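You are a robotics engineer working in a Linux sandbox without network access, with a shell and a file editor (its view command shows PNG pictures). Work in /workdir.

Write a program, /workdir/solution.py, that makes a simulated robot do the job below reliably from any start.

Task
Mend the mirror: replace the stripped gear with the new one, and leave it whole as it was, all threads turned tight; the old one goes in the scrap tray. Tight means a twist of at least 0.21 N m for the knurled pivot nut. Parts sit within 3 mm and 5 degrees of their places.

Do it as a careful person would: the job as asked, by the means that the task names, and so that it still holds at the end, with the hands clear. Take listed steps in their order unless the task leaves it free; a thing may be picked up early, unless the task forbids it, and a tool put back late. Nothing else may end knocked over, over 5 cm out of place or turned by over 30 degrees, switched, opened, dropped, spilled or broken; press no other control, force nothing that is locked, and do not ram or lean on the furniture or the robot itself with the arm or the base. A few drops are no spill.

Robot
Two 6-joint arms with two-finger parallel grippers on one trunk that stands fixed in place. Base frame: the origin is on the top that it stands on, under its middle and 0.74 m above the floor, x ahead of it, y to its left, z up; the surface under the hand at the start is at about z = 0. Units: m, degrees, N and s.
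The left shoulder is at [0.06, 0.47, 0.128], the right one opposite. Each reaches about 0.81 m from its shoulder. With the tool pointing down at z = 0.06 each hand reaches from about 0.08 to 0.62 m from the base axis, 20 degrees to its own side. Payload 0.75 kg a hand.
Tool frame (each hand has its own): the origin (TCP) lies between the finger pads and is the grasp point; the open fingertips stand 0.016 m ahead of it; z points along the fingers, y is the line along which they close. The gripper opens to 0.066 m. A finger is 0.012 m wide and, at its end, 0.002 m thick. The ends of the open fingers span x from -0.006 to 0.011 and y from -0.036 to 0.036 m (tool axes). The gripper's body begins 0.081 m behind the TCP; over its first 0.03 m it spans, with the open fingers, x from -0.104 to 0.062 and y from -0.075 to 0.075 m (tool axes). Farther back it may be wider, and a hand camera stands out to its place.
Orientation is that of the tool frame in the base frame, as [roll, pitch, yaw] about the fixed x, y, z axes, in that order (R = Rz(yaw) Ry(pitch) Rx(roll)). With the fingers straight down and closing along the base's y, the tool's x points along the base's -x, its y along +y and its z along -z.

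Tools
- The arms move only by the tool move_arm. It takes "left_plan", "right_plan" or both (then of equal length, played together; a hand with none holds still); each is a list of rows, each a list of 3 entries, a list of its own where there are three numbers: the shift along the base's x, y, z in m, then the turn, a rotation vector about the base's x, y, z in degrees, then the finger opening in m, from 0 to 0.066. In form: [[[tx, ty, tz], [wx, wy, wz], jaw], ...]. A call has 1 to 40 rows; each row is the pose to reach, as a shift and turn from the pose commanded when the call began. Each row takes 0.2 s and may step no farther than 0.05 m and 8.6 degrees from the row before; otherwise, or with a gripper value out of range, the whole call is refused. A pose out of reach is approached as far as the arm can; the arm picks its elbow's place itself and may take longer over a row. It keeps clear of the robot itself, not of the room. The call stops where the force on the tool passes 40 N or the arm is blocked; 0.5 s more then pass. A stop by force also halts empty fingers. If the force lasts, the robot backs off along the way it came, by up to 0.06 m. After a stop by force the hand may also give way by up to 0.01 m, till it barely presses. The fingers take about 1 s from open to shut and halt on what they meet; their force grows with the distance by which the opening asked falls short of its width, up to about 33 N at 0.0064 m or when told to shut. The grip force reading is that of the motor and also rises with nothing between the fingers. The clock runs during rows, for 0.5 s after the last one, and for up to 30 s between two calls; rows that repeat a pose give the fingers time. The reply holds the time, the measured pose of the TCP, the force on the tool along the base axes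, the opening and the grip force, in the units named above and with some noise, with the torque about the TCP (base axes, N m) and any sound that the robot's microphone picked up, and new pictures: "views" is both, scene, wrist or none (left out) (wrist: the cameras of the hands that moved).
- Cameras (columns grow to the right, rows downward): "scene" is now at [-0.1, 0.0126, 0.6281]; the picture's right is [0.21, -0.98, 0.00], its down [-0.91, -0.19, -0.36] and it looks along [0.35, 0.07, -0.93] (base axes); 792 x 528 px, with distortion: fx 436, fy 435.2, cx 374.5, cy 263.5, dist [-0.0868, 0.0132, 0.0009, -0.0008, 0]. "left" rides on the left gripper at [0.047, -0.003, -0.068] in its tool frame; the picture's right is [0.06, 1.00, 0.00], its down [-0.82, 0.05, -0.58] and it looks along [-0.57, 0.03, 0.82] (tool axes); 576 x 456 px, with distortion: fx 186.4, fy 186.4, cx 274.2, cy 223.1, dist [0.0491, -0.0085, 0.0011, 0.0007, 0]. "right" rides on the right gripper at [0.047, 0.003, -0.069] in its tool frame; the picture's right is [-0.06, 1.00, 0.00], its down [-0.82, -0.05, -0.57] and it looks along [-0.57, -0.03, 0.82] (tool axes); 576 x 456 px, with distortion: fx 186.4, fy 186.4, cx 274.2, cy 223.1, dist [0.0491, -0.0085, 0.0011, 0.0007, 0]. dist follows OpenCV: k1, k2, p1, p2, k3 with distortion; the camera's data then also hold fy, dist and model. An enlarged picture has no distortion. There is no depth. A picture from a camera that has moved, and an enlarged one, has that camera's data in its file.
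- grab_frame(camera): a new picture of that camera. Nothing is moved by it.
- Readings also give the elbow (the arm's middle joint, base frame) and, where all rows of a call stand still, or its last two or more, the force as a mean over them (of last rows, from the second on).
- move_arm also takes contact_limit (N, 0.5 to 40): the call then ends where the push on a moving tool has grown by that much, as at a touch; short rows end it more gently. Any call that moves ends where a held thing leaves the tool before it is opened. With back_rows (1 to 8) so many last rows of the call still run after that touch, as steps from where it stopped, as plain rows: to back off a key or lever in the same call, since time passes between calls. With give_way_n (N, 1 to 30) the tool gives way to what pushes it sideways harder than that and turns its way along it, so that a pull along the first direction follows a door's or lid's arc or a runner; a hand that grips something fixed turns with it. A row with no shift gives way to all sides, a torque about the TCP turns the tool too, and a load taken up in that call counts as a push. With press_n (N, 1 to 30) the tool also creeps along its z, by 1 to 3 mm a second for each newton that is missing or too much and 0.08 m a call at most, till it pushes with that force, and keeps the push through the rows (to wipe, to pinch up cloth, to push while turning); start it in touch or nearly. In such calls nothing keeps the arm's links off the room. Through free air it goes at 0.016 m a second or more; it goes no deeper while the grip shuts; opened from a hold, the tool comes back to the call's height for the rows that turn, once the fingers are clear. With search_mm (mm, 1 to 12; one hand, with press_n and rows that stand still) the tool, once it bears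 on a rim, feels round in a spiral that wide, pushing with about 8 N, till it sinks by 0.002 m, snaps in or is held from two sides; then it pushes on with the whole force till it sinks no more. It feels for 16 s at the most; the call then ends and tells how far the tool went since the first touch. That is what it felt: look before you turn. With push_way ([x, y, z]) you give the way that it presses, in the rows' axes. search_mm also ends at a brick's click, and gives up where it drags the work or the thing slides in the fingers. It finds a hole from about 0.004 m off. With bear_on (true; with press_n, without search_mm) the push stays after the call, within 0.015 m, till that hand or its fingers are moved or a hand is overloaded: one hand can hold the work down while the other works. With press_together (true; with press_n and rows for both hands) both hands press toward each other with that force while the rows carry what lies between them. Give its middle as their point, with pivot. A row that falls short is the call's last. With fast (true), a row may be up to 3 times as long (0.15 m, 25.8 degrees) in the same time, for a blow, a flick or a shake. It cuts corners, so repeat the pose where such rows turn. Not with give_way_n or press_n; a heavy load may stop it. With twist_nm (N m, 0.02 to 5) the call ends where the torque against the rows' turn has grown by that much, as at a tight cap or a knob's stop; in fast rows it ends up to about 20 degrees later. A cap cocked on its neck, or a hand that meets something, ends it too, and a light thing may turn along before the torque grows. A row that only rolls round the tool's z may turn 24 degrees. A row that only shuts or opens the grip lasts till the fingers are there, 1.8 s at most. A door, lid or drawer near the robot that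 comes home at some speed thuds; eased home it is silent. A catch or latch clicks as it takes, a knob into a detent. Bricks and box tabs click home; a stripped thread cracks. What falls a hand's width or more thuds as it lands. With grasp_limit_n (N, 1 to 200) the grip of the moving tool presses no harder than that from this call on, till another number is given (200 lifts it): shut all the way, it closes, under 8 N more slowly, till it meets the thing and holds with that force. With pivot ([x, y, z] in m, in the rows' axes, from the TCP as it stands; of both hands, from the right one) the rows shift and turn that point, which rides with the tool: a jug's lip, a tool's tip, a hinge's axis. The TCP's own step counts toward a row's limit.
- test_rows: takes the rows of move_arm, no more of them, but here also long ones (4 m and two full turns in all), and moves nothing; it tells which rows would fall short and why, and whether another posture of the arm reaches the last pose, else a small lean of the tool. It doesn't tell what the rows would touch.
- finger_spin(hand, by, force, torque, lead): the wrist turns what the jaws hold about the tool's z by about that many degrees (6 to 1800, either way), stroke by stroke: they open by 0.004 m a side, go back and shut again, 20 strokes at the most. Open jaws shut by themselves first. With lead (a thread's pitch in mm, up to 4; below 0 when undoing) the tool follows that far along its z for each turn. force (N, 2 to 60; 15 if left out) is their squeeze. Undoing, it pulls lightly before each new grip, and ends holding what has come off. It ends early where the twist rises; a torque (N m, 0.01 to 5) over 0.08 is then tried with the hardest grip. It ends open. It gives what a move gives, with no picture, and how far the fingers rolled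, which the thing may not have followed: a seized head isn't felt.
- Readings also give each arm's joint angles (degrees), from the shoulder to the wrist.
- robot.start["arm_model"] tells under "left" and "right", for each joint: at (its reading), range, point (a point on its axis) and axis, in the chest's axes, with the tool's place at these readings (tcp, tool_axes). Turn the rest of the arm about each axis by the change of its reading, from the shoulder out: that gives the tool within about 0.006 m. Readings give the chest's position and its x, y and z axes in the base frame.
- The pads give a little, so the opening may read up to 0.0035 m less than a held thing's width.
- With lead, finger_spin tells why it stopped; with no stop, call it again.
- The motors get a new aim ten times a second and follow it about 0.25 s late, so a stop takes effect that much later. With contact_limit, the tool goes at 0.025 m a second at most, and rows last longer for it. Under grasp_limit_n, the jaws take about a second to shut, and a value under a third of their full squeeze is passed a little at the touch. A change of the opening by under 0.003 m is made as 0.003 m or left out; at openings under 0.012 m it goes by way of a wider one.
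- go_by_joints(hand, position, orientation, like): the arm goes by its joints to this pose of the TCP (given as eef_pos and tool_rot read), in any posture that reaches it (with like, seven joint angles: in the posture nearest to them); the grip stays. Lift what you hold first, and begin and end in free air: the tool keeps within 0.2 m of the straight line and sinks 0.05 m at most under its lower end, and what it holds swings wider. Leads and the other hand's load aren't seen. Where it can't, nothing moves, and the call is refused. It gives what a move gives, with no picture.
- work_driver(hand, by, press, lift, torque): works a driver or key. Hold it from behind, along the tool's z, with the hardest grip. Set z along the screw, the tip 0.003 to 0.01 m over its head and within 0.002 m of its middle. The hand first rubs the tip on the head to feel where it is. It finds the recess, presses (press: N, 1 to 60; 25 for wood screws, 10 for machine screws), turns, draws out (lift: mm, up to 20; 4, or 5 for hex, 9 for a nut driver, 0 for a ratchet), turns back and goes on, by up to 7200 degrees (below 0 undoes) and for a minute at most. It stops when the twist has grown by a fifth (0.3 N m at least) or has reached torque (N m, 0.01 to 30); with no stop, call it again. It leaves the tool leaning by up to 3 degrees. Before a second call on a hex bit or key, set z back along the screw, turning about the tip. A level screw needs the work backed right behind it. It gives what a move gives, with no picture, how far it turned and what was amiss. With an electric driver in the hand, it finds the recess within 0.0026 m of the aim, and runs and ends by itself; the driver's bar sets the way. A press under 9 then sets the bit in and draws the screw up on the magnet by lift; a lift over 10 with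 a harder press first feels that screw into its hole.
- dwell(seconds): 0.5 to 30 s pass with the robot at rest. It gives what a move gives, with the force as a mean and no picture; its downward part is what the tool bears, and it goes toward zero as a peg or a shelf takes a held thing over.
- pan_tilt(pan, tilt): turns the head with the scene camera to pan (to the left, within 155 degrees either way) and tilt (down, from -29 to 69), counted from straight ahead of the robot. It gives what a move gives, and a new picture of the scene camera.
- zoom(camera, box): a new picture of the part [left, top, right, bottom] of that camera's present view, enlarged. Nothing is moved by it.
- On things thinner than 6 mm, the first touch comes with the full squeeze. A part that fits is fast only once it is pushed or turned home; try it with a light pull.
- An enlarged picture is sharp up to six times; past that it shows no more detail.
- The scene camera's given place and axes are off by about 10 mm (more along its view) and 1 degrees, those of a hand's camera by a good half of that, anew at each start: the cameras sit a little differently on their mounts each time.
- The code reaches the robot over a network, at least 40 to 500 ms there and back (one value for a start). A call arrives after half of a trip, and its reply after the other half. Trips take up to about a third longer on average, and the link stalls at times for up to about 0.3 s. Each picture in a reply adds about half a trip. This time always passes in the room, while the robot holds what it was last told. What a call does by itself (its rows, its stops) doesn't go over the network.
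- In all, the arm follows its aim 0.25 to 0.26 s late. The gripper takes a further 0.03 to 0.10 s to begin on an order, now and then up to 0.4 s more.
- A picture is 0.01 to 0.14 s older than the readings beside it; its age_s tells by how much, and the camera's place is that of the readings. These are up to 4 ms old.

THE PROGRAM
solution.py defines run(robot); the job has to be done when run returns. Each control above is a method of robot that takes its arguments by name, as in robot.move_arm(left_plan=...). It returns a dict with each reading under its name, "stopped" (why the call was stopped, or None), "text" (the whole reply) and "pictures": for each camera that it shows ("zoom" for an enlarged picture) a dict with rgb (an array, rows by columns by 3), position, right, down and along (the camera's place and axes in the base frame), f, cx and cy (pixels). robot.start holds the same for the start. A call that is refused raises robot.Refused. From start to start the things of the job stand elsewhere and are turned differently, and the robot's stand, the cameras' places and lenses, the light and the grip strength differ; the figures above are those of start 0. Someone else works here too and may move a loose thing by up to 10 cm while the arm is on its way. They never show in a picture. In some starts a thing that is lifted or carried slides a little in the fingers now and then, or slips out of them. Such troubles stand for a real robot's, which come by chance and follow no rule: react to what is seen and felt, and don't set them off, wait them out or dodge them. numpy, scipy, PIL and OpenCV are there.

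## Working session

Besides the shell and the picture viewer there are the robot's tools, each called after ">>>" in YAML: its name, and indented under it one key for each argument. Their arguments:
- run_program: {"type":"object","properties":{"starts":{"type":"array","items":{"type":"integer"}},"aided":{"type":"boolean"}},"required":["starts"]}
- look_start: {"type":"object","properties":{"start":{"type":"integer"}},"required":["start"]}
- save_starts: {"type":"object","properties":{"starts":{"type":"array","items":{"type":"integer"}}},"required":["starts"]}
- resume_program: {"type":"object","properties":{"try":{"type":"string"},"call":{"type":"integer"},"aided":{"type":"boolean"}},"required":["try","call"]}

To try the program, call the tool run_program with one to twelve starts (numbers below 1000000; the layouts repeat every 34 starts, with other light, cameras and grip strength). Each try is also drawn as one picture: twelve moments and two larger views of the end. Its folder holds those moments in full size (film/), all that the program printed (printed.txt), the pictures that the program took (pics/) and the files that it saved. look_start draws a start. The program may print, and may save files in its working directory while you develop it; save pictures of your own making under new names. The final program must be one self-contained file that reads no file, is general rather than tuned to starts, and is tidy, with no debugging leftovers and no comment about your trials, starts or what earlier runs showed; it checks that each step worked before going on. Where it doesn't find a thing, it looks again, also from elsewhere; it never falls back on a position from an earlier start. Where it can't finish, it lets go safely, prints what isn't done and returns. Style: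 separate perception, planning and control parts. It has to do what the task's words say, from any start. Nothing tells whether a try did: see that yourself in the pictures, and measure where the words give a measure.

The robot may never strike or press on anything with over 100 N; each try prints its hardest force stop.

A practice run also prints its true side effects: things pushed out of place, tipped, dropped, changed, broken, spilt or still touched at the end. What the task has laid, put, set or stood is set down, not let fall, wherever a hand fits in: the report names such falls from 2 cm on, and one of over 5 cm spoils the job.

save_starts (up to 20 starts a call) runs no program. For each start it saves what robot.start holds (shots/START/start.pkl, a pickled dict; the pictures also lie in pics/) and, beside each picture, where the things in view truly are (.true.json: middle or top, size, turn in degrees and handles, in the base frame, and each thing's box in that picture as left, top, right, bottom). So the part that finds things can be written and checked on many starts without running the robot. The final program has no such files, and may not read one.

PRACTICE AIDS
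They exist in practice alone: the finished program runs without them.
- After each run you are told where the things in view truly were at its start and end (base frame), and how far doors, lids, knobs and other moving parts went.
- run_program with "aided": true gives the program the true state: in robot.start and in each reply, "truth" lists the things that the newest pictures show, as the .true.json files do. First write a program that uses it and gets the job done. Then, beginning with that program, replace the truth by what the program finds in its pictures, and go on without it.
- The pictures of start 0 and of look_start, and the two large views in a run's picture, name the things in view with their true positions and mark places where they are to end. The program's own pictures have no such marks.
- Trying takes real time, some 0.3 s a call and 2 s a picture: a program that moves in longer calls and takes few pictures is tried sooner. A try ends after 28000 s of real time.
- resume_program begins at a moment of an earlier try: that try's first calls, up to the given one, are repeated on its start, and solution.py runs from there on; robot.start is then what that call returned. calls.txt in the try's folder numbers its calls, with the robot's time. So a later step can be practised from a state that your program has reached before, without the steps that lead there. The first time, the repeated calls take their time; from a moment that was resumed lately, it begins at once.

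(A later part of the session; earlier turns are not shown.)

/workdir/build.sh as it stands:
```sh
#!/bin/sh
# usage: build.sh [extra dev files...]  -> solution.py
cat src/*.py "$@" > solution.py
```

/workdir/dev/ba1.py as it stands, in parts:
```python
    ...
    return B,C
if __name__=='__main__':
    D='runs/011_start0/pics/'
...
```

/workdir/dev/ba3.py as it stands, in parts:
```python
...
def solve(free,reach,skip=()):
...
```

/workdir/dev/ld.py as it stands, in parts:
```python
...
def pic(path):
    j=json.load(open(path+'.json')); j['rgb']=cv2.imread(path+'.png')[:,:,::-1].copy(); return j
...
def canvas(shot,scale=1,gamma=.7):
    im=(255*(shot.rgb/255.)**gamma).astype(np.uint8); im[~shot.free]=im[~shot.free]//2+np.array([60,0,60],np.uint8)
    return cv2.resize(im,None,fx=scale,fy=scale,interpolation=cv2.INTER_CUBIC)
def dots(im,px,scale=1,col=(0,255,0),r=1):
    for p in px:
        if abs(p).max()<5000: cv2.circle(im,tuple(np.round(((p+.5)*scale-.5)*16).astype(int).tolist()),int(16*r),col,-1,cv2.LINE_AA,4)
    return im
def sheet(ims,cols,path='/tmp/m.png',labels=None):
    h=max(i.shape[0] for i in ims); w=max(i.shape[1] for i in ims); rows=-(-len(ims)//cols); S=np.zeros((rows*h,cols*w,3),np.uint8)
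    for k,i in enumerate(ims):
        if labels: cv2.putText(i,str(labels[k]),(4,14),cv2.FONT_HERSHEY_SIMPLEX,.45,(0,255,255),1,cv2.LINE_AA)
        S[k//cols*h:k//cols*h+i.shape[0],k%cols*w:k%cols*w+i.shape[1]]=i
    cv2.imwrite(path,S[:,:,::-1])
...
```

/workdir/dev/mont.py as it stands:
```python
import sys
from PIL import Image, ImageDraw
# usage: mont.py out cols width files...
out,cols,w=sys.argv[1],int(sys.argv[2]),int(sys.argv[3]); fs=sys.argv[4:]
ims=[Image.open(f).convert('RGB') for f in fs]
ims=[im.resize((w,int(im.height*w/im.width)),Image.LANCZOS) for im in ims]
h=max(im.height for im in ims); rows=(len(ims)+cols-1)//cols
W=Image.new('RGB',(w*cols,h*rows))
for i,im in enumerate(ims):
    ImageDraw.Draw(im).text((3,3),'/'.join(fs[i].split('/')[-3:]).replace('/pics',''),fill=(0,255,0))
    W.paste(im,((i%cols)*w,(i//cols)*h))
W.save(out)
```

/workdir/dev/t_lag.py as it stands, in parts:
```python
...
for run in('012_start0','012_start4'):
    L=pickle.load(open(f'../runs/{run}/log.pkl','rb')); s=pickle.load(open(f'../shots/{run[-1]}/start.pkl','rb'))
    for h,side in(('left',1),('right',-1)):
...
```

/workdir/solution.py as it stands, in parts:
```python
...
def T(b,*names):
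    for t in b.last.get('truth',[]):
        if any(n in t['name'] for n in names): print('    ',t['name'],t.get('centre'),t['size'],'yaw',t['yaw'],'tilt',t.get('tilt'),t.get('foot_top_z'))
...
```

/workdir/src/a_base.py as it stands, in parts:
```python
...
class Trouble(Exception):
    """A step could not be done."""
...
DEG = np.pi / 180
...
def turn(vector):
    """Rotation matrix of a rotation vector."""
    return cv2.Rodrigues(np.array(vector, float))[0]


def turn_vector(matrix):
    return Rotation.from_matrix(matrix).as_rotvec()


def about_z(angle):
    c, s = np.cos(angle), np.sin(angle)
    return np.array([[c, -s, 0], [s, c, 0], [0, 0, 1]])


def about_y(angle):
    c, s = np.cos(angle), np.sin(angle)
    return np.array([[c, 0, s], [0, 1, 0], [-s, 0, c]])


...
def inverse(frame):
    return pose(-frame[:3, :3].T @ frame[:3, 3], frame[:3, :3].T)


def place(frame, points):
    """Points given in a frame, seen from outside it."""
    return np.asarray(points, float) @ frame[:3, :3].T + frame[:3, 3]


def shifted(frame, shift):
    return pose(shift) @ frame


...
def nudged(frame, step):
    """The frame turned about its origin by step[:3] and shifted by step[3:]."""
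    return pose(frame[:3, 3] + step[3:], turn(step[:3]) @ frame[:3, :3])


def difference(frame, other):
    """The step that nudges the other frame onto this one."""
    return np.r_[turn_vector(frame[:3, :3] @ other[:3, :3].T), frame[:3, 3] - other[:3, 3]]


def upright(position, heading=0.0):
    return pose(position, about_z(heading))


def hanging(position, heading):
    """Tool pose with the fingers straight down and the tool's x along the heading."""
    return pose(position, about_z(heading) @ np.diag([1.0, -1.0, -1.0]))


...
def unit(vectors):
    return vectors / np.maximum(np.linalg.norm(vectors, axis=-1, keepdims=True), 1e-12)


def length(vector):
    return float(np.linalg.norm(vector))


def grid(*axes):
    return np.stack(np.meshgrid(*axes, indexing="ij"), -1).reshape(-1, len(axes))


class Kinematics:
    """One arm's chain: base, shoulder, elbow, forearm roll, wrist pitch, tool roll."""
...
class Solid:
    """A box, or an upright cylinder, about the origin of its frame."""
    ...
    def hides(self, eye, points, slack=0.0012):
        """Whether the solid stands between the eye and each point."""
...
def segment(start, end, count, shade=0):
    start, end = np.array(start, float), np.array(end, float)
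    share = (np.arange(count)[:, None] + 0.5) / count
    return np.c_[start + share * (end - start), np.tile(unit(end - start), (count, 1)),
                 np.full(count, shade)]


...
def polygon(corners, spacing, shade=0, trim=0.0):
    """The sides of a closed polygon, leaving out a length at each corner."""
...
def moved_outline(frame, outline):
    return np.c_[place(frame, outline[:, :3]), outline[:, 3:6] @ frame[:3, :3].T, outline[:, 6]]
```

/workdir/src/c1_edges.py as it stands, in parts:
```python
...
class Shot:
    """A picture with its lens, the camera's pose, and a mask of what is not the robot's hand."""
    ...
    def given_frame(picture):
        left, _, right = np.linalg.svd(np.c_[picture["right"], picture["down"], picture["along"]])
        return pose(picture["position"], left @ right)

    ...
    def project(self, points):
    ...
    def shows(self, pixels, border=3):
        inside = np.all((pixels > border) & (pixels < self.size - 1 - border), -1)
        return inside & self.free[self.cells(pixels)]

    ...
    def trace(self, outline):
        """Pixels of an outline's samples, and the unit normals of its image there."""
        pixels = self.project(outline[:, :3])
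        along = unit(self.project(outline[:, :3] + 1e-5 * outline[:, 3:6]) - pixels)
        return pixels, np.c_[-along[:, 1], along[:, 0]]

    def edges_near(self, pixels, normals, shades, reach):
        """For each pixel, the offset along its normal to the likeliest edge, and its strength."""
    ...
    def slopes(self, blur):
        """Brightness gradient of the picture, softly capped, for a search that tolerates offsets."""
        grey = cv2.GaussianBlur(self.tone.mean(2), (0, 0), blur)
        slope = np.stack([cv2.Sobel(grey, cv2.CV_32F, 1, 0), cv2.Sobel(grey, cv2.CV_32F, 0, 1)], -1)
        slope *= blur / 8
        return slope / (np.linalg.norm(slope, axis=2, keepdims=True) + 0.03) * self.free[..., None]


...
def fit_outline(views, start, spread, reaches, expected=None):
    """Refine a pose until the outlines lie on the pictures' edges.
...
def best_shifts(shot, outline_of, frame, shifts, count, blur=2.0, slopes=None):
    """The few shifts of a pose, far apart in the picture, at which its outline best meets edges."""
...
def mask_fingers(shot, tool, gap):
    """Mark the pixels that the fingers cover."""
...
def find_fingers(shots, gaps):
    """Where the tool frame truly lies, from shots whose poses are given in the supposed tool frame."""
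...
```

```bash
cd /workdir
cat > src/e1_arm.py <<'E'

# ======================================================================================
# Control
# ======================================================================================

class Link:
    """The robot's controls, and the newest readings that came back from them."""

    def __init__(self, robot):
        self.robot = robot
        self.readings = dict(robot.start)

    def call(self, control, **arguments):
        try:
            reply = getattr(self.robot, control)(**arguments)
        except self.robot.Refused as refusal:
            raise Trouble(f"{control} was refused: {refusal}") from refusal
        self.readings.update(reply)
        return reply


class Arm:
    """One arm with its gripper and camera. Poses and joint angles here are the true ones.

    The motors read each joint off by an offset, which pictures of the mirror reveal. Each
    joint also rests off its aim by a sag, and trails it by its friction while it moves.
    """

    FRICTION = np.array([0.10, 0.45, 0.28, 0.10, 0.12, 0.08]) * DEG
    STILL = np.array([0.03, 0.05, 0.04, 0.06, 0.05, 0.15]) * DEG
    MOST_ROWS = 40

    def __init__(self, link, name):
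        self.link, self.name = link, name
        self.chain = Kinematics(1 if name == "left" else -1)
        self.aim = self.read_pose
        self.jaw = WIDE_OPEN
        self.offsets = np.zeros(6)
        self.sag = np.zeros(6)
        self.given_mount = inverse(self.aim) @ Shot.given_frame(link.readings["pictures"][name])
        self.mount = self.given_mount

    # ---- Readings

    def reading(self, what):
        return np.array(self.link.readings[f"{self.name}_{what}"], float)

    @property
    def read_pose(self):
        axes = Rotation.from_euler("xyz", self.reading("tool_rot"), degrees=True).as_matrix()
        return pose(self.reading("eef_pos"), axes)

    @property
    def joints(self):
        return self.chain.joints(self.read_pose) + self.offsets

    @property
    def pose(self):
        return self.chain.tool(self.joints)

    @property
    def gap(self):
        return float(self.reading("finger_gap"))

    # ---- Pictures

    def look(self, points=None):
        """A shot from the hand's camera: the whole view, or enlarged around some points."""
        if points is None:
            picture = self.link.call("grab_frame", camera=self.name)["pictures"][self.name]
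        else:
            lens = Shot(self.link.robot.start["pictures"][self.name], self.pose @ self.mount)
            picture = self.link.call("zoom", camera=self.name, box=zoom_box(lens, points))["pictures"]["zoom"]
        read = self.chain.joints(Shot.given_frame(picture) @ inverse(self.given_mount))
        tool = self.chain.tool(read + self.offsets)
        shot = Shot(picture, tool @ self.mount)
        mask_fingers(shot, tool, self.gap)
        return shot

    def calibrate_camera(self):
        """Find how the camera sits on the hand from what it sees of the fingers."""
        shots, gaps = [], []
        for gap in (WIDE_OPEN, 0.028):
            if gap < WIDE_OPEN:
                self.set_jaw(gap)
            shot = self.look(place(self.pose, grid([-0.022, 0.016], [-0.04, 0.04], [-0.005, TIP_AHEAD])))
            shot.frame, shot.free[:] = self.given_mount, True
            shots.append(shot)
            gaps.append(self.gap)
        self.jaw = WIDE_OPEN
        fit = find_fingers(shots, gaps)
        if fit.support > 0.7:
            self.mount = inverse(fit.frame) @ self.given_mount
        return fit.support > 0.7

    # ---- Motion

    def send(self, aims, **options):
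        """Play aims given as read poses; returns why the robot stopped, if it did."""
        for first in range(0, len(aims), self.MOST_ROWS):
            batch = aims[first:first + self.MOST_ROWS]
            steps = [difference(aim, self.aim) for aim in batch]
            rows = [[step[3:].tolist(), (step[:3] / DEG).tolist(), self.jaw] for step in steps]
            stopped = self.link.call("move_arm", **{f"{self.name}_plan": rows}, **options)["stopped"]
            self.aim = self.read_pose if stopped else batch[-1]
            if stopped:
                return stopped
        return None

    def aim_for(self, joints, moving=0):
        return self.chain.tool(joints - self.offsets + self.sag + moving * self.FRICTION)

    def follow(self, path, pace=0.035, free=True, **options):
        """Move along a path of joint angles, at most pace metres a row.

        In free air, what the joints then miss corrects their sag. Against something it is the push.
        """
        rows = paced(self.chain, path, pace)
        aims, moving, turned_at = [], np.zeros(6), rows[0].copy()
        for joints in rows[1:]:
            gone = abs(joints - turned_at) > self.STILL
            moving = np.where(gone, np.sign(joints - turned_at), moving)
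            turned_at = np.where(gone, joints, turned_at)
            aims.append(self.aim_for(joints, moving))
        if free:
            aims[-1:] = [aims[-1] @ pose(axes=about_z(DITHER)), aims[-1], aims[-1], self.aim_for(rows[-1])]
        stopped = self.send(aims, **options)
        if free and not stopped:
            self.sag += np.clip(0.7 * (rows[-1] - self.joints) * abs(moving), -0.6 * DEG, 0.6 * DEG)
        return stopped

    def line_to(self, goal, pace=0.02, **options):
        return self.follow(straight_path(self.chain, self.pose, goal), pace, **options)

    def settle(self, goal, within=0.0006, tries=5):
        """Correct the pose until it is this near the goal sideways, and nearly so in height."""
        for _ in range(tries):
            miss = difference(goal, self.pose)
            if length(miss[3:5]) < within and abs(miss[5]) < 2 * within and length(miss[:3]) < 12 * within:
                return True
            if self.line_to(goal):
                break
        return False

    def set_jaw(self, opening, **options):
        self.jaw = float(np.clip(opening, 0.0, WIDE_OPEN))
        return self.send([self.aim], **options)


DITHER = 1.5 * DEG
E
cat > src/d1_paths.py <<'E'

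# ======================================================================================
# Planning
# ======================================================================================

def straight_path(chain, start, goal):
    """Joint angles along the straight way from one tool pose to another."""
    step = difference(goal, start)
    count = 2 + int(length(step[3:]) / 0.01 + length(step[:3]) / (5 * DEG))
    return np.array([chain.joints(nudged(start, share * step)) for share in np.linspace(0, 1, count)])


def swing_path(chain, start, goal):
    """Joint angles from one tool pose to another, swinging round the shoulder at a steady height."""
    def polar(tool):
        joints = chain.joints(tool)
        out = tool[:3, 3] - chain.shoulder
        bearing = np.arctan2(out[1], out[0])
        roll = bearing - joints[0] + joints[5]
        lean = turn_vector(about_z(-bearing) @ tool[:3, :3] @ about_z(-roll) @ about_y(-np.pi))
        return np.r_[bearing, np.hypot(*out[:2]), tool[2, 3], roll, lean]

    def tool_at(bearing, radius, height, roll, *lean):
        position = chain.shoulder * [1, 1, 0] + about_z(bearing) @ [radius, 0, height]
        return pose(position, about_z(bearing) @ turn(lean) @ about_y(np.pi) @ about_z(roll))

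    first, last = polar(start), polar(goal)
    count = 2 + int(max(abs(last - first) / [3 * DEG, 0.015, 0.015, 10 * DEG, 0.1, 0.1, 0.1]))
    return np.array([chain.joints(tool_at(*between)) for between in np.linspace(first, last, count)])


def paced(chain, path, pace):
    """Joint angles row by row along a path, within the steps allowed, easing in and out."""
    tools = [chain.tool(joints) for joints in path]
    steps = np.array([difference(after, before) for before, after in zip(tools, tools[1:])])
    rolls_only = np.ptp(path[:, :5], axis=0).max() < 1e-6
    effort = np.maximum(np.linalg.norm(steps[:, 3:], axis=1) / pace,
                        np.linalg.norm(steps[:, :3], axis=1) / ((22 if rolls_only else 6.5) * DEG))
    effort = np.r_[0, np.cumsum(effort + 1e-9)]
    ease = [0.3, 0.65] if effort[-1] > 2 and pace > 0.01 else []
    speeds = np.array(ease + [1.0] * int(np.ceil(effort[-1] - 2 * sum(ease))) + ease[::-1])
    marks = np.r_[0, np.cumsum(speeds)] / speeds.sum() * effort[-1]
    return np.stack([np.interp(marks, effort, angles) for angles in path.T], 1)


def zoom_box(shot, points):
    """The part of a view that holds the points, in the view's own proportions."""
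    pixels = np.clip(shot.project(points), 0, shot.size)
    low, high = pixels.min(0), pixels.max(0)
    size = shot.size * np.clip(((high - low) / shot.size).max(), 0.2, 0.9)
    corner = np.clip((low + high - size) / 2, 0, shot.size - size)
    return [int(value) for value in np.r_[corner, corner + size]]

E
cat > dev/rec.py <<'E'


# ---------------- dev recording ----------------
import pickle as _pk
np.set_printoptions(precision=4, suppress=True, linewidth=200)
LOG = []; NOTE = []
_call = Link.call
def _logged(self, control, **a):
    r = _call(self, control, **a)
    LOG.append((control, a, {k: v for k, v in r.items() if k not in ('pictures', 'text')}, list(r.get('pictures', {}) or {})))
    if r.get('stopped'): print('   [%d] stop: %s' % (len(LOG), str(r['stopped'])[:150]))
    return r
Link.call = _logged
_look = Arm.look
def _looked(self, *a, **k):
    s = _look(self, *a, **k); s.call = len(LOG)
    NOTE.append(dict(call=len(LOG), arm=self.name, frame=s.frame.copy(), mount=self.mount.copy(), given=self.given_mount.copy(), gap=self.gap, offsets=self.offsets.copy(), tag=TAG[0], truth=self.link.readings.get('truth')))
    return s
Arm.look = _looked
TAG = ['']
def dump(): _pk.dump((LOG, NOTE), open('log.pkl', 'wb'))
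def fmt(d): return '%s deg %s mm' % (np.degrees(d[:3]).round(2), (d[3:] * 1e3).round(1))
def truth(link, name):
    for t in link.readings.get('truth', []):
        if name in t['name']: return t
E
cat > dev/x1.py <<'E'
def run(robot):
    global DITHER
    link = Link(robot); arms = {n: Arm(link, n) for n in ('left', 'right')}
    cov = truth(link, 'cover'); yaw = cov['yaw'] * DEG
    F = upright(np.r_[cov['centre'][:2], 0], yaw) @ pose([-.015, 0, 0])
    try:
        for a in arms.values():
            TAG[0] = 'fingers'; print(a.name, a.calibrate_camera(), fmt(difference(a.mount, a.given_mount)))
        w = arms['left' if yaw < 0 else 'right']; o = arms['right' if yaw < 0 else 'left']
        def go(a, goal, z=.3):
            here = a.pose; up = lambda T: shifted(T, [0, 0, max(0, z - T[2, 3])])
            a.follow(np.vstack([straight_path(a.chain, here, up(here)), swing_path(a.chain, up(here), up(goal)), straight_path(a.chain, up(goal), goal)]))
            print(a.name, 'miss', fmt(difference(a.pose, goal)))
        box = place(F, grid([-.125, .11], [-.07, .07], [0, .11]))
        sgn = np.sign(yaw)
        home = lambda a: hanging([.28, -.47 * (1 if a.name == 'right' else -1), .3], np.pi)
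        go(o, home(o)); go(w, home(w))
        link.call('pan_tilt', pan=0, tilt=69)
        link.call('zoom', camera='scene', box=zoom_box(Shot(link.readings['pictures']['scene']), place(F, grid([-.14, .3], [-.07, .07], [0, .17]))))
        link.call('pan_tilt', pan=0, tilt=45)
        if yaw < 0: link.call('pan_tilt', pan=0, tilt=0)
        TAG[0] = 'cover'
        for u, v, z, az in ((0, 0, .3, 0), (.03, 0, .24, 0), (.03, 0, .24, 60), (0, .06 * -sgn, .3, -120), (-.02, 0, .2, 0), (-.15, 0, .28, 0), (.1, 0, .28, 0)):
            go(w, hanging(place(F, [u, v, z]), yaw + np.pi + az * DEG * -sgn * -1), z=z); w.look(); w.look(box)
        rng = np.random.default_rng(0); TAG[0] = 'x'
        go(w, hanging(place(F, [0, 0, .2]), yaw + np.pi), z=.2)
        for k in range(8):
            DITHER = 1.5 * DEG * (k % 2)
            goal = nudged(hanging(place(F, [0, 0, .19]), yaw + np.pi), np.r_[rng.normal(size=3) * .01, rng.uniform(-1, 1, 3) * .012]); out = []
            for i in range(3): w.line_to(goal); d = difference(w.pose, goal); out.append('%s %.1f' % ((d[3:] * 1e3).round(1), length(d[:3]) / DEG))
            print(k % 2, ' | '.join(out), (w.sag / DEG).round(1))
        DITHER = 1.5 * DEG
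        go(w, home(w)); TAG[0] = 'cover'
        for u, z in ((.3, .3), (.2, .3)):
            go(o, hanging(place(F, [u, 0, z]), yaw)); o.look(); o.look(box)
        go(o, home(o))
    finally:
        dump()
E
./build.sh dev/rec.py dev/x1.py; cd dev; python3 - <<'E'
from ld import *
K=Kinematics(1); a=hanging([.3,.47,.3],np.pi); b=nudged(hanging([.135,.1,.3],np.pi/2),np.array([.2,.1,0,0,0,0]))
P=swing_path(K,a,b); print(np.degrees(P[[0,len(P)//2,-1]]).round(1),np.degrees(K.joints(b)).round(1),len(P),len(paced(K,P,.035)))
E
```

```text
[[  0.  -21.   97.4   0.  103.5   0. ]
 [-39.7  -3.5  80.5  -1.7 109.4   6.5]
 [-77.   14.9  57.2  -3.4 120.3  11.6]] [-77.   14.9  57.2  -3.4 120.3  11.6] 28 18
```

>>> run_program:
  starts: [0,5]
  aided: true

```text
start 0: the program ran to its end; ended at 96 s after 66 calls; force stops 0; side effects: none; picture: runs/013_start0/film.png
truly, at the start (base frame, m): new gear middle [0.078, 0.246, 0.008], turned -74.0 degrees; drive cover middle [0.135, 0.085, 0.101], turned -90.0 degrees; scrap top [0.227, -0.158, 0.004], turned -59.0 degrees; paint tin middle [0.645, 0.62, 0.03], turned -84.0 degrees; parts box middle [0.635, -0.43, 0.035], turned -85.0 degrees
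truly, at the end (base frame, m): new gear middle [0.078, 0.246, 0.008], turned -74.0 degrees; drive cover middle [0.135, 0.085, 0.101], turned -90.0 degrees; scrap top [0.227, -0.158, 0.004], turned -59.0 degrees; scrap tray middle [0.227, -0.158, 0.014], turned -59.0 degrees; parts box middle [0.635, -0.43, 0.035], turned -85.0 degrees
left True [-1.02 -0.22  0.15] deg [-6.8 -0.5 11.1] mm
right True [ 0.34 -0.24  0.33] deg [ 1.5 -3.3 -2. ] mm
right miss [ 0.1 -0.  -0.1] deg [-1.  -0.7 -0.1] mm
left miss [-0.  -0.5 -0.3] deg [-0.1  0.2  3.3] mm
left miss [0.6 0.4 0. ] deg [-0.3 -2.2 -5.4] mm
left miss [ 0.   0.3 -0. ] deg [-1.8  0.7  0. ] mm
left miss [ 0.58  0.8  -0.2 ] deg [ 0.8  0.1 -1.8] mm
left miss [ 1.6  -1.15  0.51] deg [ 0.7 -0.1 -2.2] mm
left miss [-0.8 -0.   0.3] deg [1.2 2.2 1. ] mm
left miss [-0.5 -0.  -0. ] deg [-0.5  1.4  0.8] mm
left miss [0.2 0.  0.3] deg [ 0.2 -1.1 -3.3] mm
left miss [ 0.2 -0.  -0.3] deg [-0.9  0.4  0.9] mm
0 [-0.2  0.8 -0.4] 0.4 | [ 1.2 -0.  -0.3] 0.1 | [ 1.  -0.4 -0.2] 0.2 [-0.2 -0.2 -0.3  0.3 -0.  -0.4]
1 [-1.   0.1  2.6] 0.3 | [-1.   0.4  0. ] 0.3 | [-0.6  0.8 -0.2] 0.2 [ 0.   0.2 -0.5  0.2 -0.1 -0.1]
0 [ 1.  -1.7 -3. ] 0.1 | [ 0.7 -0.  -0.5] 0.1 | [-0.6 -0.  -0.4] 0.2 [-0.2 -0.2 -0.5  0.3  0.3 -0. ]
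1 [-0.2  0.2  1.5] 0.2 | [ 0.2  0.4 -0. ] 0.3 | [-0.2  0.2  0.2] 0.2 [-0.2 -0.2 -0.4  0.3 -0.1 -0.1]
0 [ 0.3 -0.7  0.3] 0.2 | [-0.2 -0.2  0.4] 0.1 | [-0.2 -0.2  0.4] 0.1 [-0.1 -0.2 -0.2  0.3 -0.1 -0. ]
1 [-0.6 -0.3 -0.6] 0.4 | [-0.3 -0.5 -0.6] 0.2 | [-0.2  0.2  0.6] 0.3 [-0.1 -0.2 -0.4  0.3  0.2 -0.2]
0 [-0.7 -1.6  0.4] 0.2 | [ 0.8  0.8 -0.5] 0.3 | [1.3 0.7 0.1] 0.2 [-0.2 -0.5 -0.   0.3 -0.1 -0.1]
1 [-0.6  1.6  1.1] 0.4 | [-0.4  0.8  0.2] 0.5 | [ 1.6 -0.8 -0.8] 0.3 [-0.3 -0.1 -0.4  0.3  0.1 -0.3]
left miss [ 0.2 -0.6  0. ] deg [-0.3 -1.   6. ] mm
right miss [-0.5  0.  -0.1] deg [ 1.2  1.5 -3.4] mm
right miss [-0.1  0.   0. ] deg [ 0.1  1.1 -0.5] mm
right miss [-0.1 -0.4 -0.1] deg [-1.8  0.4  1.1] mm

start 5: the program ran to its end; ended at 107 s after 65 calls; force stops 0; side effects: none; picture: runs/013_start5/film.png
truly, at the start (base frame, m): new gear middle [0.135, -0.347, 0.008], turned 78.0 degrees; drive cover middle [0.165, -0.135, 0.101], turned 90.0 degrees; scrap top [0.111, 0.131, 0.004], turned 118.0 degrees
truly, at the end (base frame, m): new gear middle [0.135, -0.347, 0.008], turned 78.0 degrees; drive cover middle [0.165, -0.135, 0.101], turned 90.0 degrees; scrap top [0.111, 0.131, 0.004], turned 118.0 degrees
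left True [-0.6  -0.08 -0.12] deg [ 0.4  0.  -3.2] mm
right True [-0.19 -0.33  0.52] deg [-0.3  1.4 -1.7] mm
left miss [ 0.1 -0.3 -0.1] deg [-0.1  0.9  2.5] mm
right miss [ 0.1 -0.1 -0.1] deg [0.3 0.2 1.7] mm
right miss [-0.7  0.5 -0.1] deg [ 0.2 -1.2 -3.1] mm
right miss [-0.   0.3  0.1] deg [-0.7  0.1 -0.4] mm
right miss [-0.56  0.44  0.3 ] deg [-0.1 -0.8 -0.7] mm
right miss [-0.74 -1.07 -0.6 ] deg [ 2.2  2.  -2. ] mm
right miss [ 0.8  0.3 -0.1] deg [-0.1 -0.7  0.5] mm
right miss [ 0.6 -0.  -0.3] deg [ 1.7 -0.6  2.7] mm
right miss [-0.7 -0.   0.1] deg [-2.9  1.7 -4.3] mm
right miss [-0.  -0.1  0. ] deg [-0.9 -0.8 -0.6] mm
0 [ 0.4 -1.2 -0.1] 0.4 | [-1.  -0.6  0.1] 0.4 | [-0.3 -0.2 -0.3] 0.5 [ 0.4 -0.1 -0.3 -0.5 -0.2  0.3]
1 [-0.1  0.4  1.1] 0.5 | [0.2 0.  0. ] 0.4 | [-0.3  0.1 -0.9] 0.1 [ 0.3 -0.  -0.3 -0.5 -0.1  0.3]
0 [0.2 0.1 0.1] 0.3 | [ 0.2 -0.8  0.2] 0.3 | [0.3 0.4 0.2] 0.2 [ 0.4 -0.  -0.4 -0.5 -0.1  0.3]
1 [-0.3  0.6 -0.2] 0.2 | [0.1 0.6 0.1] 0.1 | [ 0.4 -0.3  0.1] 0.3 [ 0.3 -0.2 -0.2 -0.6 -0.1  0.3]
0 [ 0.1 -0.7 -0.4] 0.3 | [0.6 0.1 0.3] 0.2 | [ 0.1  0.2 -0.1] 0.2 [ 0.4 -0.2 -0.2 -0.6 -0.1  0.4]
1 [-1.1  0.5 -0.6] 0.3 | [ 0.3 -0.5 -0.2] 0.2 | [ 0.3 -0.4 -0. ] 0.2 [ 0.4 -0.3 -0.2 -0.6 -0.1  0.2]
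0 [-0.5  0.4  0.9] 0.5 | [-0.3  0.2 -0.3] 0.2 | [0.4 0.1 0.1] 0.1 [ 0.3 -0.3 -0.1 -0.6 -0.2  0.6]
1 [ 0.1 -0.6  0. ] 0.1 | [-0.8 -0.7 -0.3] 0.4 | [1.1 0.6 0.4] 0.4 [ 0.4 -0.2 -0.1 -0.5 -0.2  0.5]
right miss [-0.2 -0.6 -0.4] deg [ 0.3 -1.2  2.8] mm
left miss [ 0.5  0.5 -0.1] deg [-0.7 -0.1 -3.4] mm
left miss [0.2 0.3 0. ] deg [-1.8 -0.7 -1.3] mm
left miss [ 0.1 -0.8  0.3] deg [-1.1  0.2  3.5] mm
```

```bash
cd /workdir && python3 - <<'E'
import re
s=open('src/e1_arm.py').read()
s=s.replace("aims[-1:] = [aims[-1] @ pose(axes=about_z(DITHER)), aims[-1], aims[-1], self.aim_for(rows[-1])]","aims += [aims[-1], self.aim_for(rows[-1])]").replace("\n\nDITHER = 1.5 * DEG\n","")
open('src/e1_arm.py','w').write(s)
E
ls runs/013_start0/pics/*.png | sed 's/.*pics.//' | tr '\n' ' '; P=runs/013_start0/pics; python3 dev/mont.py /tmp/m.png 4 500 $(ls $P/*.png | sed -n '8,25p;26p;27p')
```

```text
000_left.png 000_right.png 000_scene.png 001_zoom.png 003_zoom.png 004_zoom.png 006_zoom.png 010_scene.png 011_zoom.png 012_scene.png 013_scene.png 015_left.png 016_zoom.png 019_left.png 020_zoom.png 022_left.png 023_zoom.png 026_left.png 027_zoom.png 030_left.png 031_zoom.png 033_left.png 034_zoom.png 037_left.png 038_zoom.png 073_right.png 074_zoom.png 077_right.png 078_zoom.png 
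```

View /tmp/m.png

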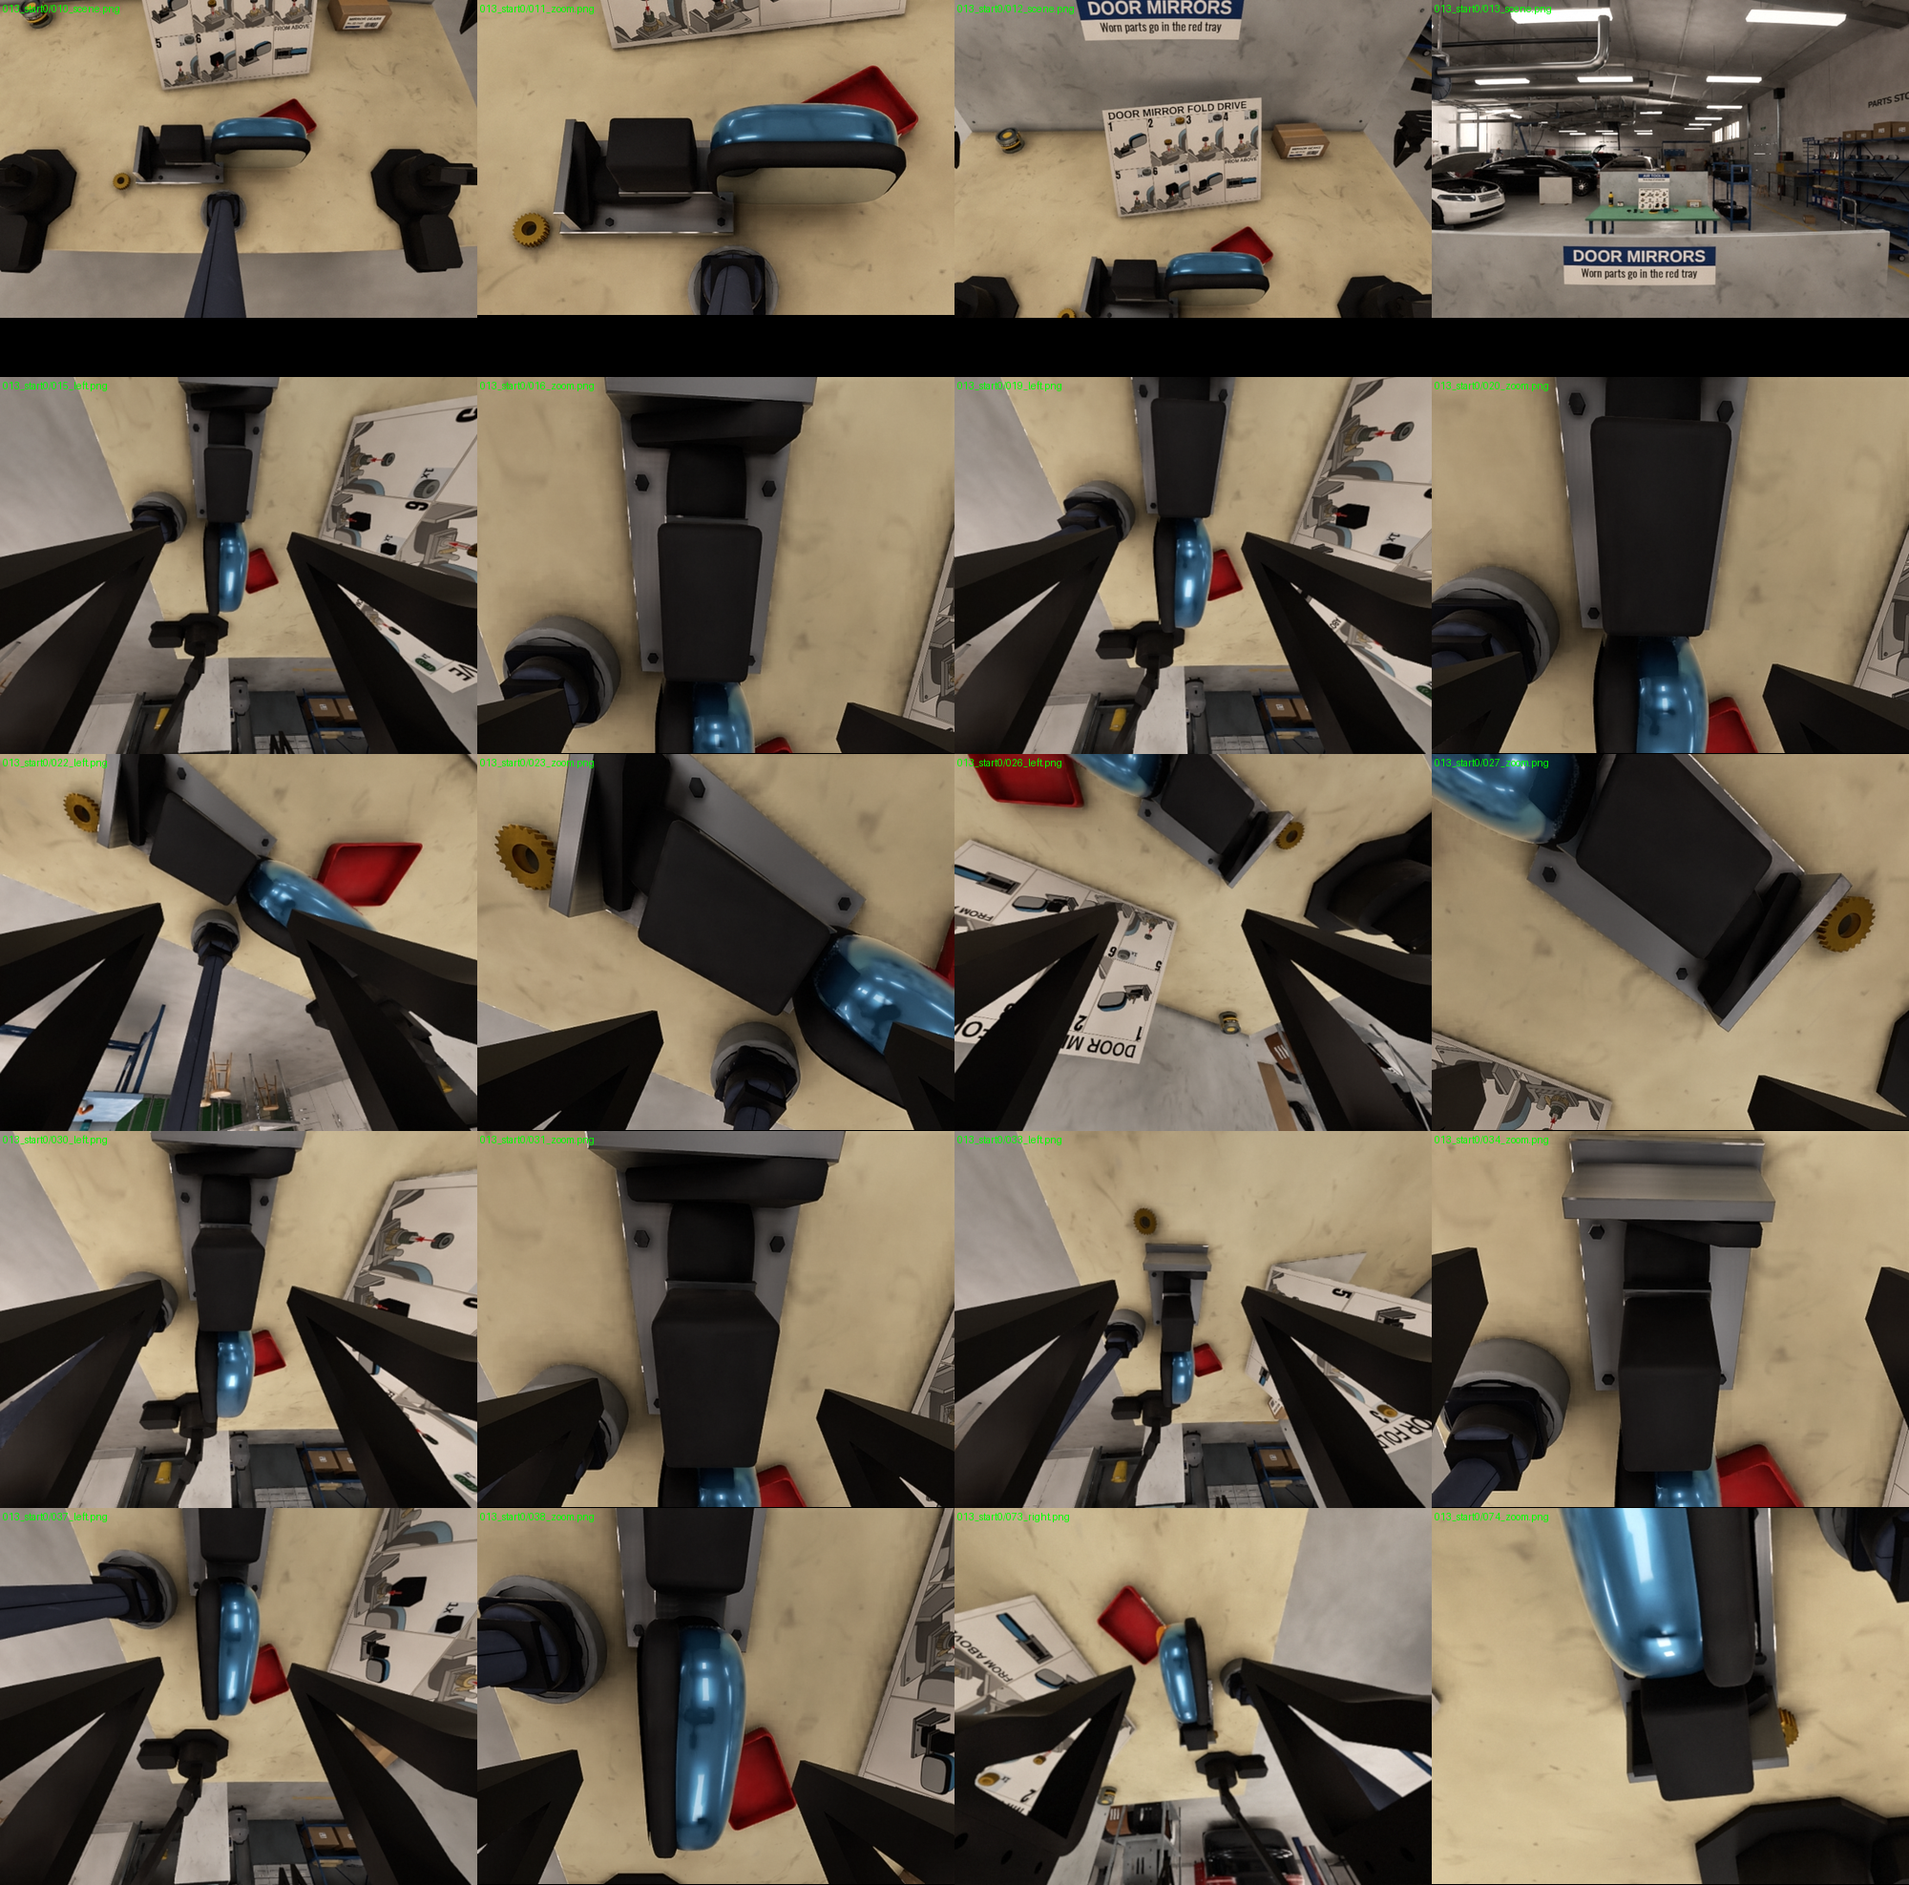

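```bash
cd /workdir && cat >> src/a_base.py <<'E'

def box_outline(box, eye, spacing, shade=1, creases=False):
    """The silhouette of a box with rounded edges, and its creases if they are wanted."""
    viewer, core, edges = place(inverse(box.frame), eye), box.half - box.bevel, []
    for along, first, second in ((0, 1, 2), (1, 2, 0), (2, 0, 1)):
        for signs in ((1, 1), (1, -1), (-1, 1), (-1, -1)):
            corner, run = np.zeros(3), np.zeros(3)
            corner[[first, second]], run[along] = core[[first, second]] * signs, core[along]
            facing = viewer[[first, second]] * signs > box.half[[first, second]]
            count = max(1, round(2 * core[along] / spacing))
            if facing[0] != facing[1]:
                outward = unit(np.cross(run, viewer - corner))
                if outward @ corner < 0:
                    outward, run = -outward, -run
                corner = corner + box.bevel * outward
                edges.append(segment(corner - run, corner + run, count, shade))
            elif facing[0] and creases:
                edges.append(segment(corner - run, corner + run, max(1, count // 2)))
    return moved_outline(box.frame, np.vstack(edges))


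def unhidden(outline, eye, solids):
    hidden = np.any([solid.hides(eye, outline[:, :3]) for solid in solids], 0)
    return outline[~hidden]

E
cat > dev/ba4.py <<'E'
from ld import *
M=dict(p0=-.125,p1=.100,pv=.0617,pz=.0113,b0=-.112,b1=-.10,bv=.062,bz=.105,c0=-.028,c1=.058,cv=.028,cz=.1395,cb=.004,zb=.015)
def model(m,eye,keep=None):
    plate=Solid.box([m['p0'],-m['pv'],0],[m['p1'],m['pv'],m['pz']]); br=Solid.box([m['b0'],-m['bv'],m['pz']],[m['b1'],m['bv'],m['bz']])
    cov=Solid.box([m['c0'],-m['cv'],.0605],[m['c1'],m['cv'],m['cz']],m['cb'])
    occ=[plate,br,Solid.box([m['c0']+.002,-m['cv']+.002,.06],[m['c1']-.002,m['cv']-.002,m['cz']-.002]),Solid.box([-.09,-.03,0],[.08,.03,.059]),Solid.box([-.1,-.055,.012],[-.078,.058,.1]),Solid.box([.07,-.036,.05],[.28,.042,.175])]
    bolts=[polygon([(u+.0058*np.sin(-a),v+.0058*np.cos(a),m['zb']) for a in np.arange(6)*np.pi/3],.003,1) for u in(-.05,.085) for v in(-.049,.049)]
    parts=[box_outline(plate,eye,.005),box_outline(br,eye,.005,1,True),box_outline(cov,eye,.003)]+bolts
    O=np.vstack(parts); G=np.concatenate([[i]*len(p) for i,p in enumerate(parts)])
    ok=~np.any([s.hides(eye,O[:,:3]) for s in occ],0)&~((G==2)&(O[:,2]<.075))
    return O,ok
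def outline_of(eye):
    O,ok=model(M,eye); return O[ok]
def load(run):
    LOG,NOTE=pickle.load(open(f'../runs/{run}/log.pkl','rb')); files=sorted(glob.glob(f'../runs/{run}/pics/*.png'))[3:]; k=0; byc={}
    for i,(c,a,r,pics) in enumerate(LOG):
        if c!='move_arm' and pics: byc[i+1]=files[k][:-4]; k+=1
    out=[]
    for n in NOTE:
        s=Shot(pic(byc[n['call']]),n['frame']); mask_fingers(s,n['frame']@inverse(n['mount']),n['gap']); s.n=n; s.name=byc[n['call']][8:]; out.append(s)
    return out
if __name__=='__main__':
  V=[]
  for run,F,arm in(('013_start0',upright([.135,.1,0],-np.pi/2),'left'),('013_start5',upright([.165,-.15,0],np.pi/2),'right')):
    S=[s for s in load(run) if s.n['tag']=='cover' and s.n['arm']==arm]; K=Kinematics(1 if arm=='left' else -1)
    s=S[1]; t=time.time(); r=np.arange(-.05,.0501,.002); c=[]; sl=s.slopes(2.5)
    for yaw in(-4,0,4): c+=best_shifts(s,outline_of,F@pose(axes=about_z(yaw*DEG)),grid(r,r,[-.02,0,.02]),2,2.5,sl)
    fits=[fit_outline([(s,outline_of)],f,[.06]*3+[.03]*3,(10,7,5,3,3),F) for _,f in c]; print([round(x[0],2) for x in c],[round(f.support,2) for f in fits],time.time()-t)
    f=max(fits,key=lambda f:f.support); tool=lambda s:s.frame@inverse(s.n['mount'])
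    d=K.joints(F@inverse(f.frame)@tool(s))-K.joints(tool(s)); print(np.degrees(d))
    for s in S:
        s.read=K.joints(tool(s)); s.K=K; s.F=F; s.frame=inverse(F)@K.tool(s.read+d)@s.n['mount']
        f=fit_outline([(s,outline_of)],np.eye(4),[.03]*3+[.01]*3,(8,5,4,3)); s.frame=inverse(f.frame)@s.frame; V.append(s)
  keys=list(M); 
  for reach in(12,10,8,5,4,3,3,2):
    nk=len(keys); H=np.eye(nk+6*len(V))*1e4; g=np.zeros(len(H)); allr=[]
    for i,s in enumerate(V):
        O,ok=model(M,s.eye); px,n=s.trace(O); ok&=s.shows(px); off,st=s.edges_near(px,n,O[:,6],reach); ok&=st>.02
        J=np.zeros((len(O),len(H)))
        for j,k in enumerate(keys):
            O2=model(dict(M,**{k:M[k]+1e-7}),s.eye)[0]
            if len(O2)==len(O): J[:,j]=((s.project(O2[:,:3])-px)*n).sum(1)/1e-7
        for j in range(6): J[:,nk+6*i+j]=((s.project(place(nudged(np.eye(4),np.eye(6)[j]*1e-6),O[:,:3]))-px)*n).sum(1)/1e-6
        w=ok/(1+(off/(reach*.3))**2); H+=J.T@(w[:,None]*J); g+=J.T@(w*off); allr.append(abs(off[ok]))
    x=np.linalg.solve(H,g)
    for j,k in enumerate(keys): M[k]+=x[j]
    for i,s in enumerate(V): s.frame=inverse(nudged(np.eye(4),x[nk+6*i:nk+6*i+6]))@s.frame
  print({k:round(float(v),4) for k,v in M.items()},np.median(np.concatenate(allr)))
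  for s in V: print(s.name,np.degrees(s.read).round(0),np.degrees(s.K.joints(s.F@s.frame@inverse(s.n['mount']))-s.read).round(2))
  pickle.dump((M,[(s.name,s.frame) for s in V]),open('/tmp/ba4.pkl','wb'))
  sheet([dots(canvas(s),s.project(outline_of(s.eye)[:,:3])) for s in(V[1],V[5],V[11],V[15],V[21],V[23])],3)
E
cd dev && python3 ba4.py
```

```text
[0.24, 0.23, 0.3, 0.29, 0.31, 0.29] [0.39, 0.27, 0.85, 0.85, 0.85, 0.85] 1.2344753742218018
[-1.0718 -0.1674 -0.1998  0.5777 -1.8738  0.4759]
[0.27, 0.26, 0.33, 0.32, 0.33, 0.32] [0.46, 0.3, 0.75, 0.75, 0.75, 0.69] 1.0496118068695068
[ 0.608  -0.1871  0.0494 -0.565  -0.5905  2.8191]
{'p0': -0.1101, 'p1': 0.1002, 'pv': 0.0618, 'pz': 0.0214, 'b0': -0.1131, 'b1': -0.1033, 'bv': 0.0587, 'bz': 0.1077, 'c0': -0.0273, 'c1': 0.0591, 'cv': 0.028, 'cz': 0.1501, 'cb': 0.0046, 'zb': 0.0252} 0.2586241737008095
013_start0/pics/015_left [-79.   6.  69.  -0. 105.  11.] [-1.26  1.06 -3.86  0.8   0.84  0.37]
013_start0/pics/016_zoom [-79.   6.  69.  -0. 105.  11.] [-1.17  1.14 -3.96  0.67  0.93  0.4 ]
013_start0/pics/019_left [-80.   9.  76.  -0.  95.  10.] [-1.33  0.69 -3.22  0.95  0.65  0.19]
013_start0/pics/020_zoom [-80.   9.  76.  -0.  95.  10.] [-1.16  0.5  -2.93  0.69  0.46  0.46]
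013_start0/pics/022_left [-79.  10.  75.  -0.  95.  71.] [-1.33  0.54 -2.96  0.93  0.49  0.28]
013_start0/pics/023_zoom [-79.  10.  75.  -0.  95.  71.] [-1.45  0.28 -2.45  1.07  0.12  0.15]
013_start0/pics/026_left [ -71.   10.   64.    2.  107. -101.] [-1.26  1.42 -4.47  0.81  1.33  0.39]
013_start0/pics/027_zoom [ -71.   10.   64.    2.  107. -101.] [-1.27  1.38 -4.32  0.81  1.14  0.41]
013_start0/pics/030_left [-78.  -1.  96.  -0.  84.  12.] [-1.27 -0.13 -2.15  0.73  0.26  0.52]
013_start0/pics/031_zoom [-78.  -1.  96.  -0.  84.  12.] [-1.32 -0.04 -2.23  0.73  0.33  0.36]
013_start0/pics/033_left [-71. -24. 103.  -0. 100.  19.] [  4.2  -10.59  11.38  -2.92  -9.47   4.31]
013_start0/pics/034_zoom [-71. -24. 103.  -0. 100.  19.] [-1.22 -0.65 -1.21  0.4  -0.71  0.24]
013_start0/pics/037_left [-81.  30.  36.   0. 114.   9.] [-1.07  3.77 -9.18  0.71  3.37  0.69]
013_start0/pics/038_zoom [-81.  30.  36.   0. 114.   9.] [ -0.99   4.29 -10.17   0.56   3.99   0.71]
013_start5/pics/014_right [ 72.  -3.  80.   0. 103. -18.] [ 0.76  0.99 -3.3  -0.63  1.96  2.99]
013_start5/pics/015_zoom [ 72.  -3.  80.   0. 103. -18.] [ 0.78  1.   -3.32 -0.68  1.98  2.95]
013_start5/pics/018_right [ 73.   1.  86.   0.  92. -17.] [ 0.74  0.76 -2.94 -0.68  1.99  2.99]
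013_start5/pics/019_zoom [ 73.   1.  86.   0.  92. -17.] [ 0.67  0.71 -2.91 -0.64  2.    2.91]
013_start5/pics/022_right [ 73.   1.  86.   0.  93. -77.] [ 1.59  0.12 -1.64 -1.71  0.84  3.81]
013_start5/pics/023_zoom [ 73.   1.  86.   0.  93. -77.] [ 1.95 -0.09 -1.02 -2.06  0.26  4.02]
013_start5/pics/026_right [ 63.   2.  74.  -1. 104.  94.] [ 1.03  1.45 -4.21 -0.75  2.28  3.07]
013_start5/pics/027_zoom [ 63.   2.  74.  -1. 104.  94.] [ 0.99  1.47 -4.19 -0.68  2.29  3.06]
013_start5/pics/030_right [ 71.  -8. 104.   1.  83. -19.] [ 0.78  0.03 -2.16 -0.73  1.72  3.2 ]
013_start5/pics/031_zoom [ 71.  -8. 104.   1.  83. -19.] [ 0.74  0.16 -2.27 -0.72  1.8   3.12]
013_start5/pics/033_right [ 58. -29. 107.   0. 102. -32.] [-8.38 -9.07  9.27  3.85 -6.2  -5.22]
013_start5/pics/034_zoom [ 58. -29. 107.   0. 102. -32.] [ 1.48  0.46 -2.49 -0.92  1.47  3.69]
013_start5/pics/037_right [ 77.  18.  57.   0. 106. -14.] [ 0.79  2.53 -5.59 -0.77  3.35  2.44]
013_start5/pics/038_zoom [ 77.  18.  57.   0. 106. -14.] [ 0.6   2.11 -5.29 -0.62  3.13  2.65]
```

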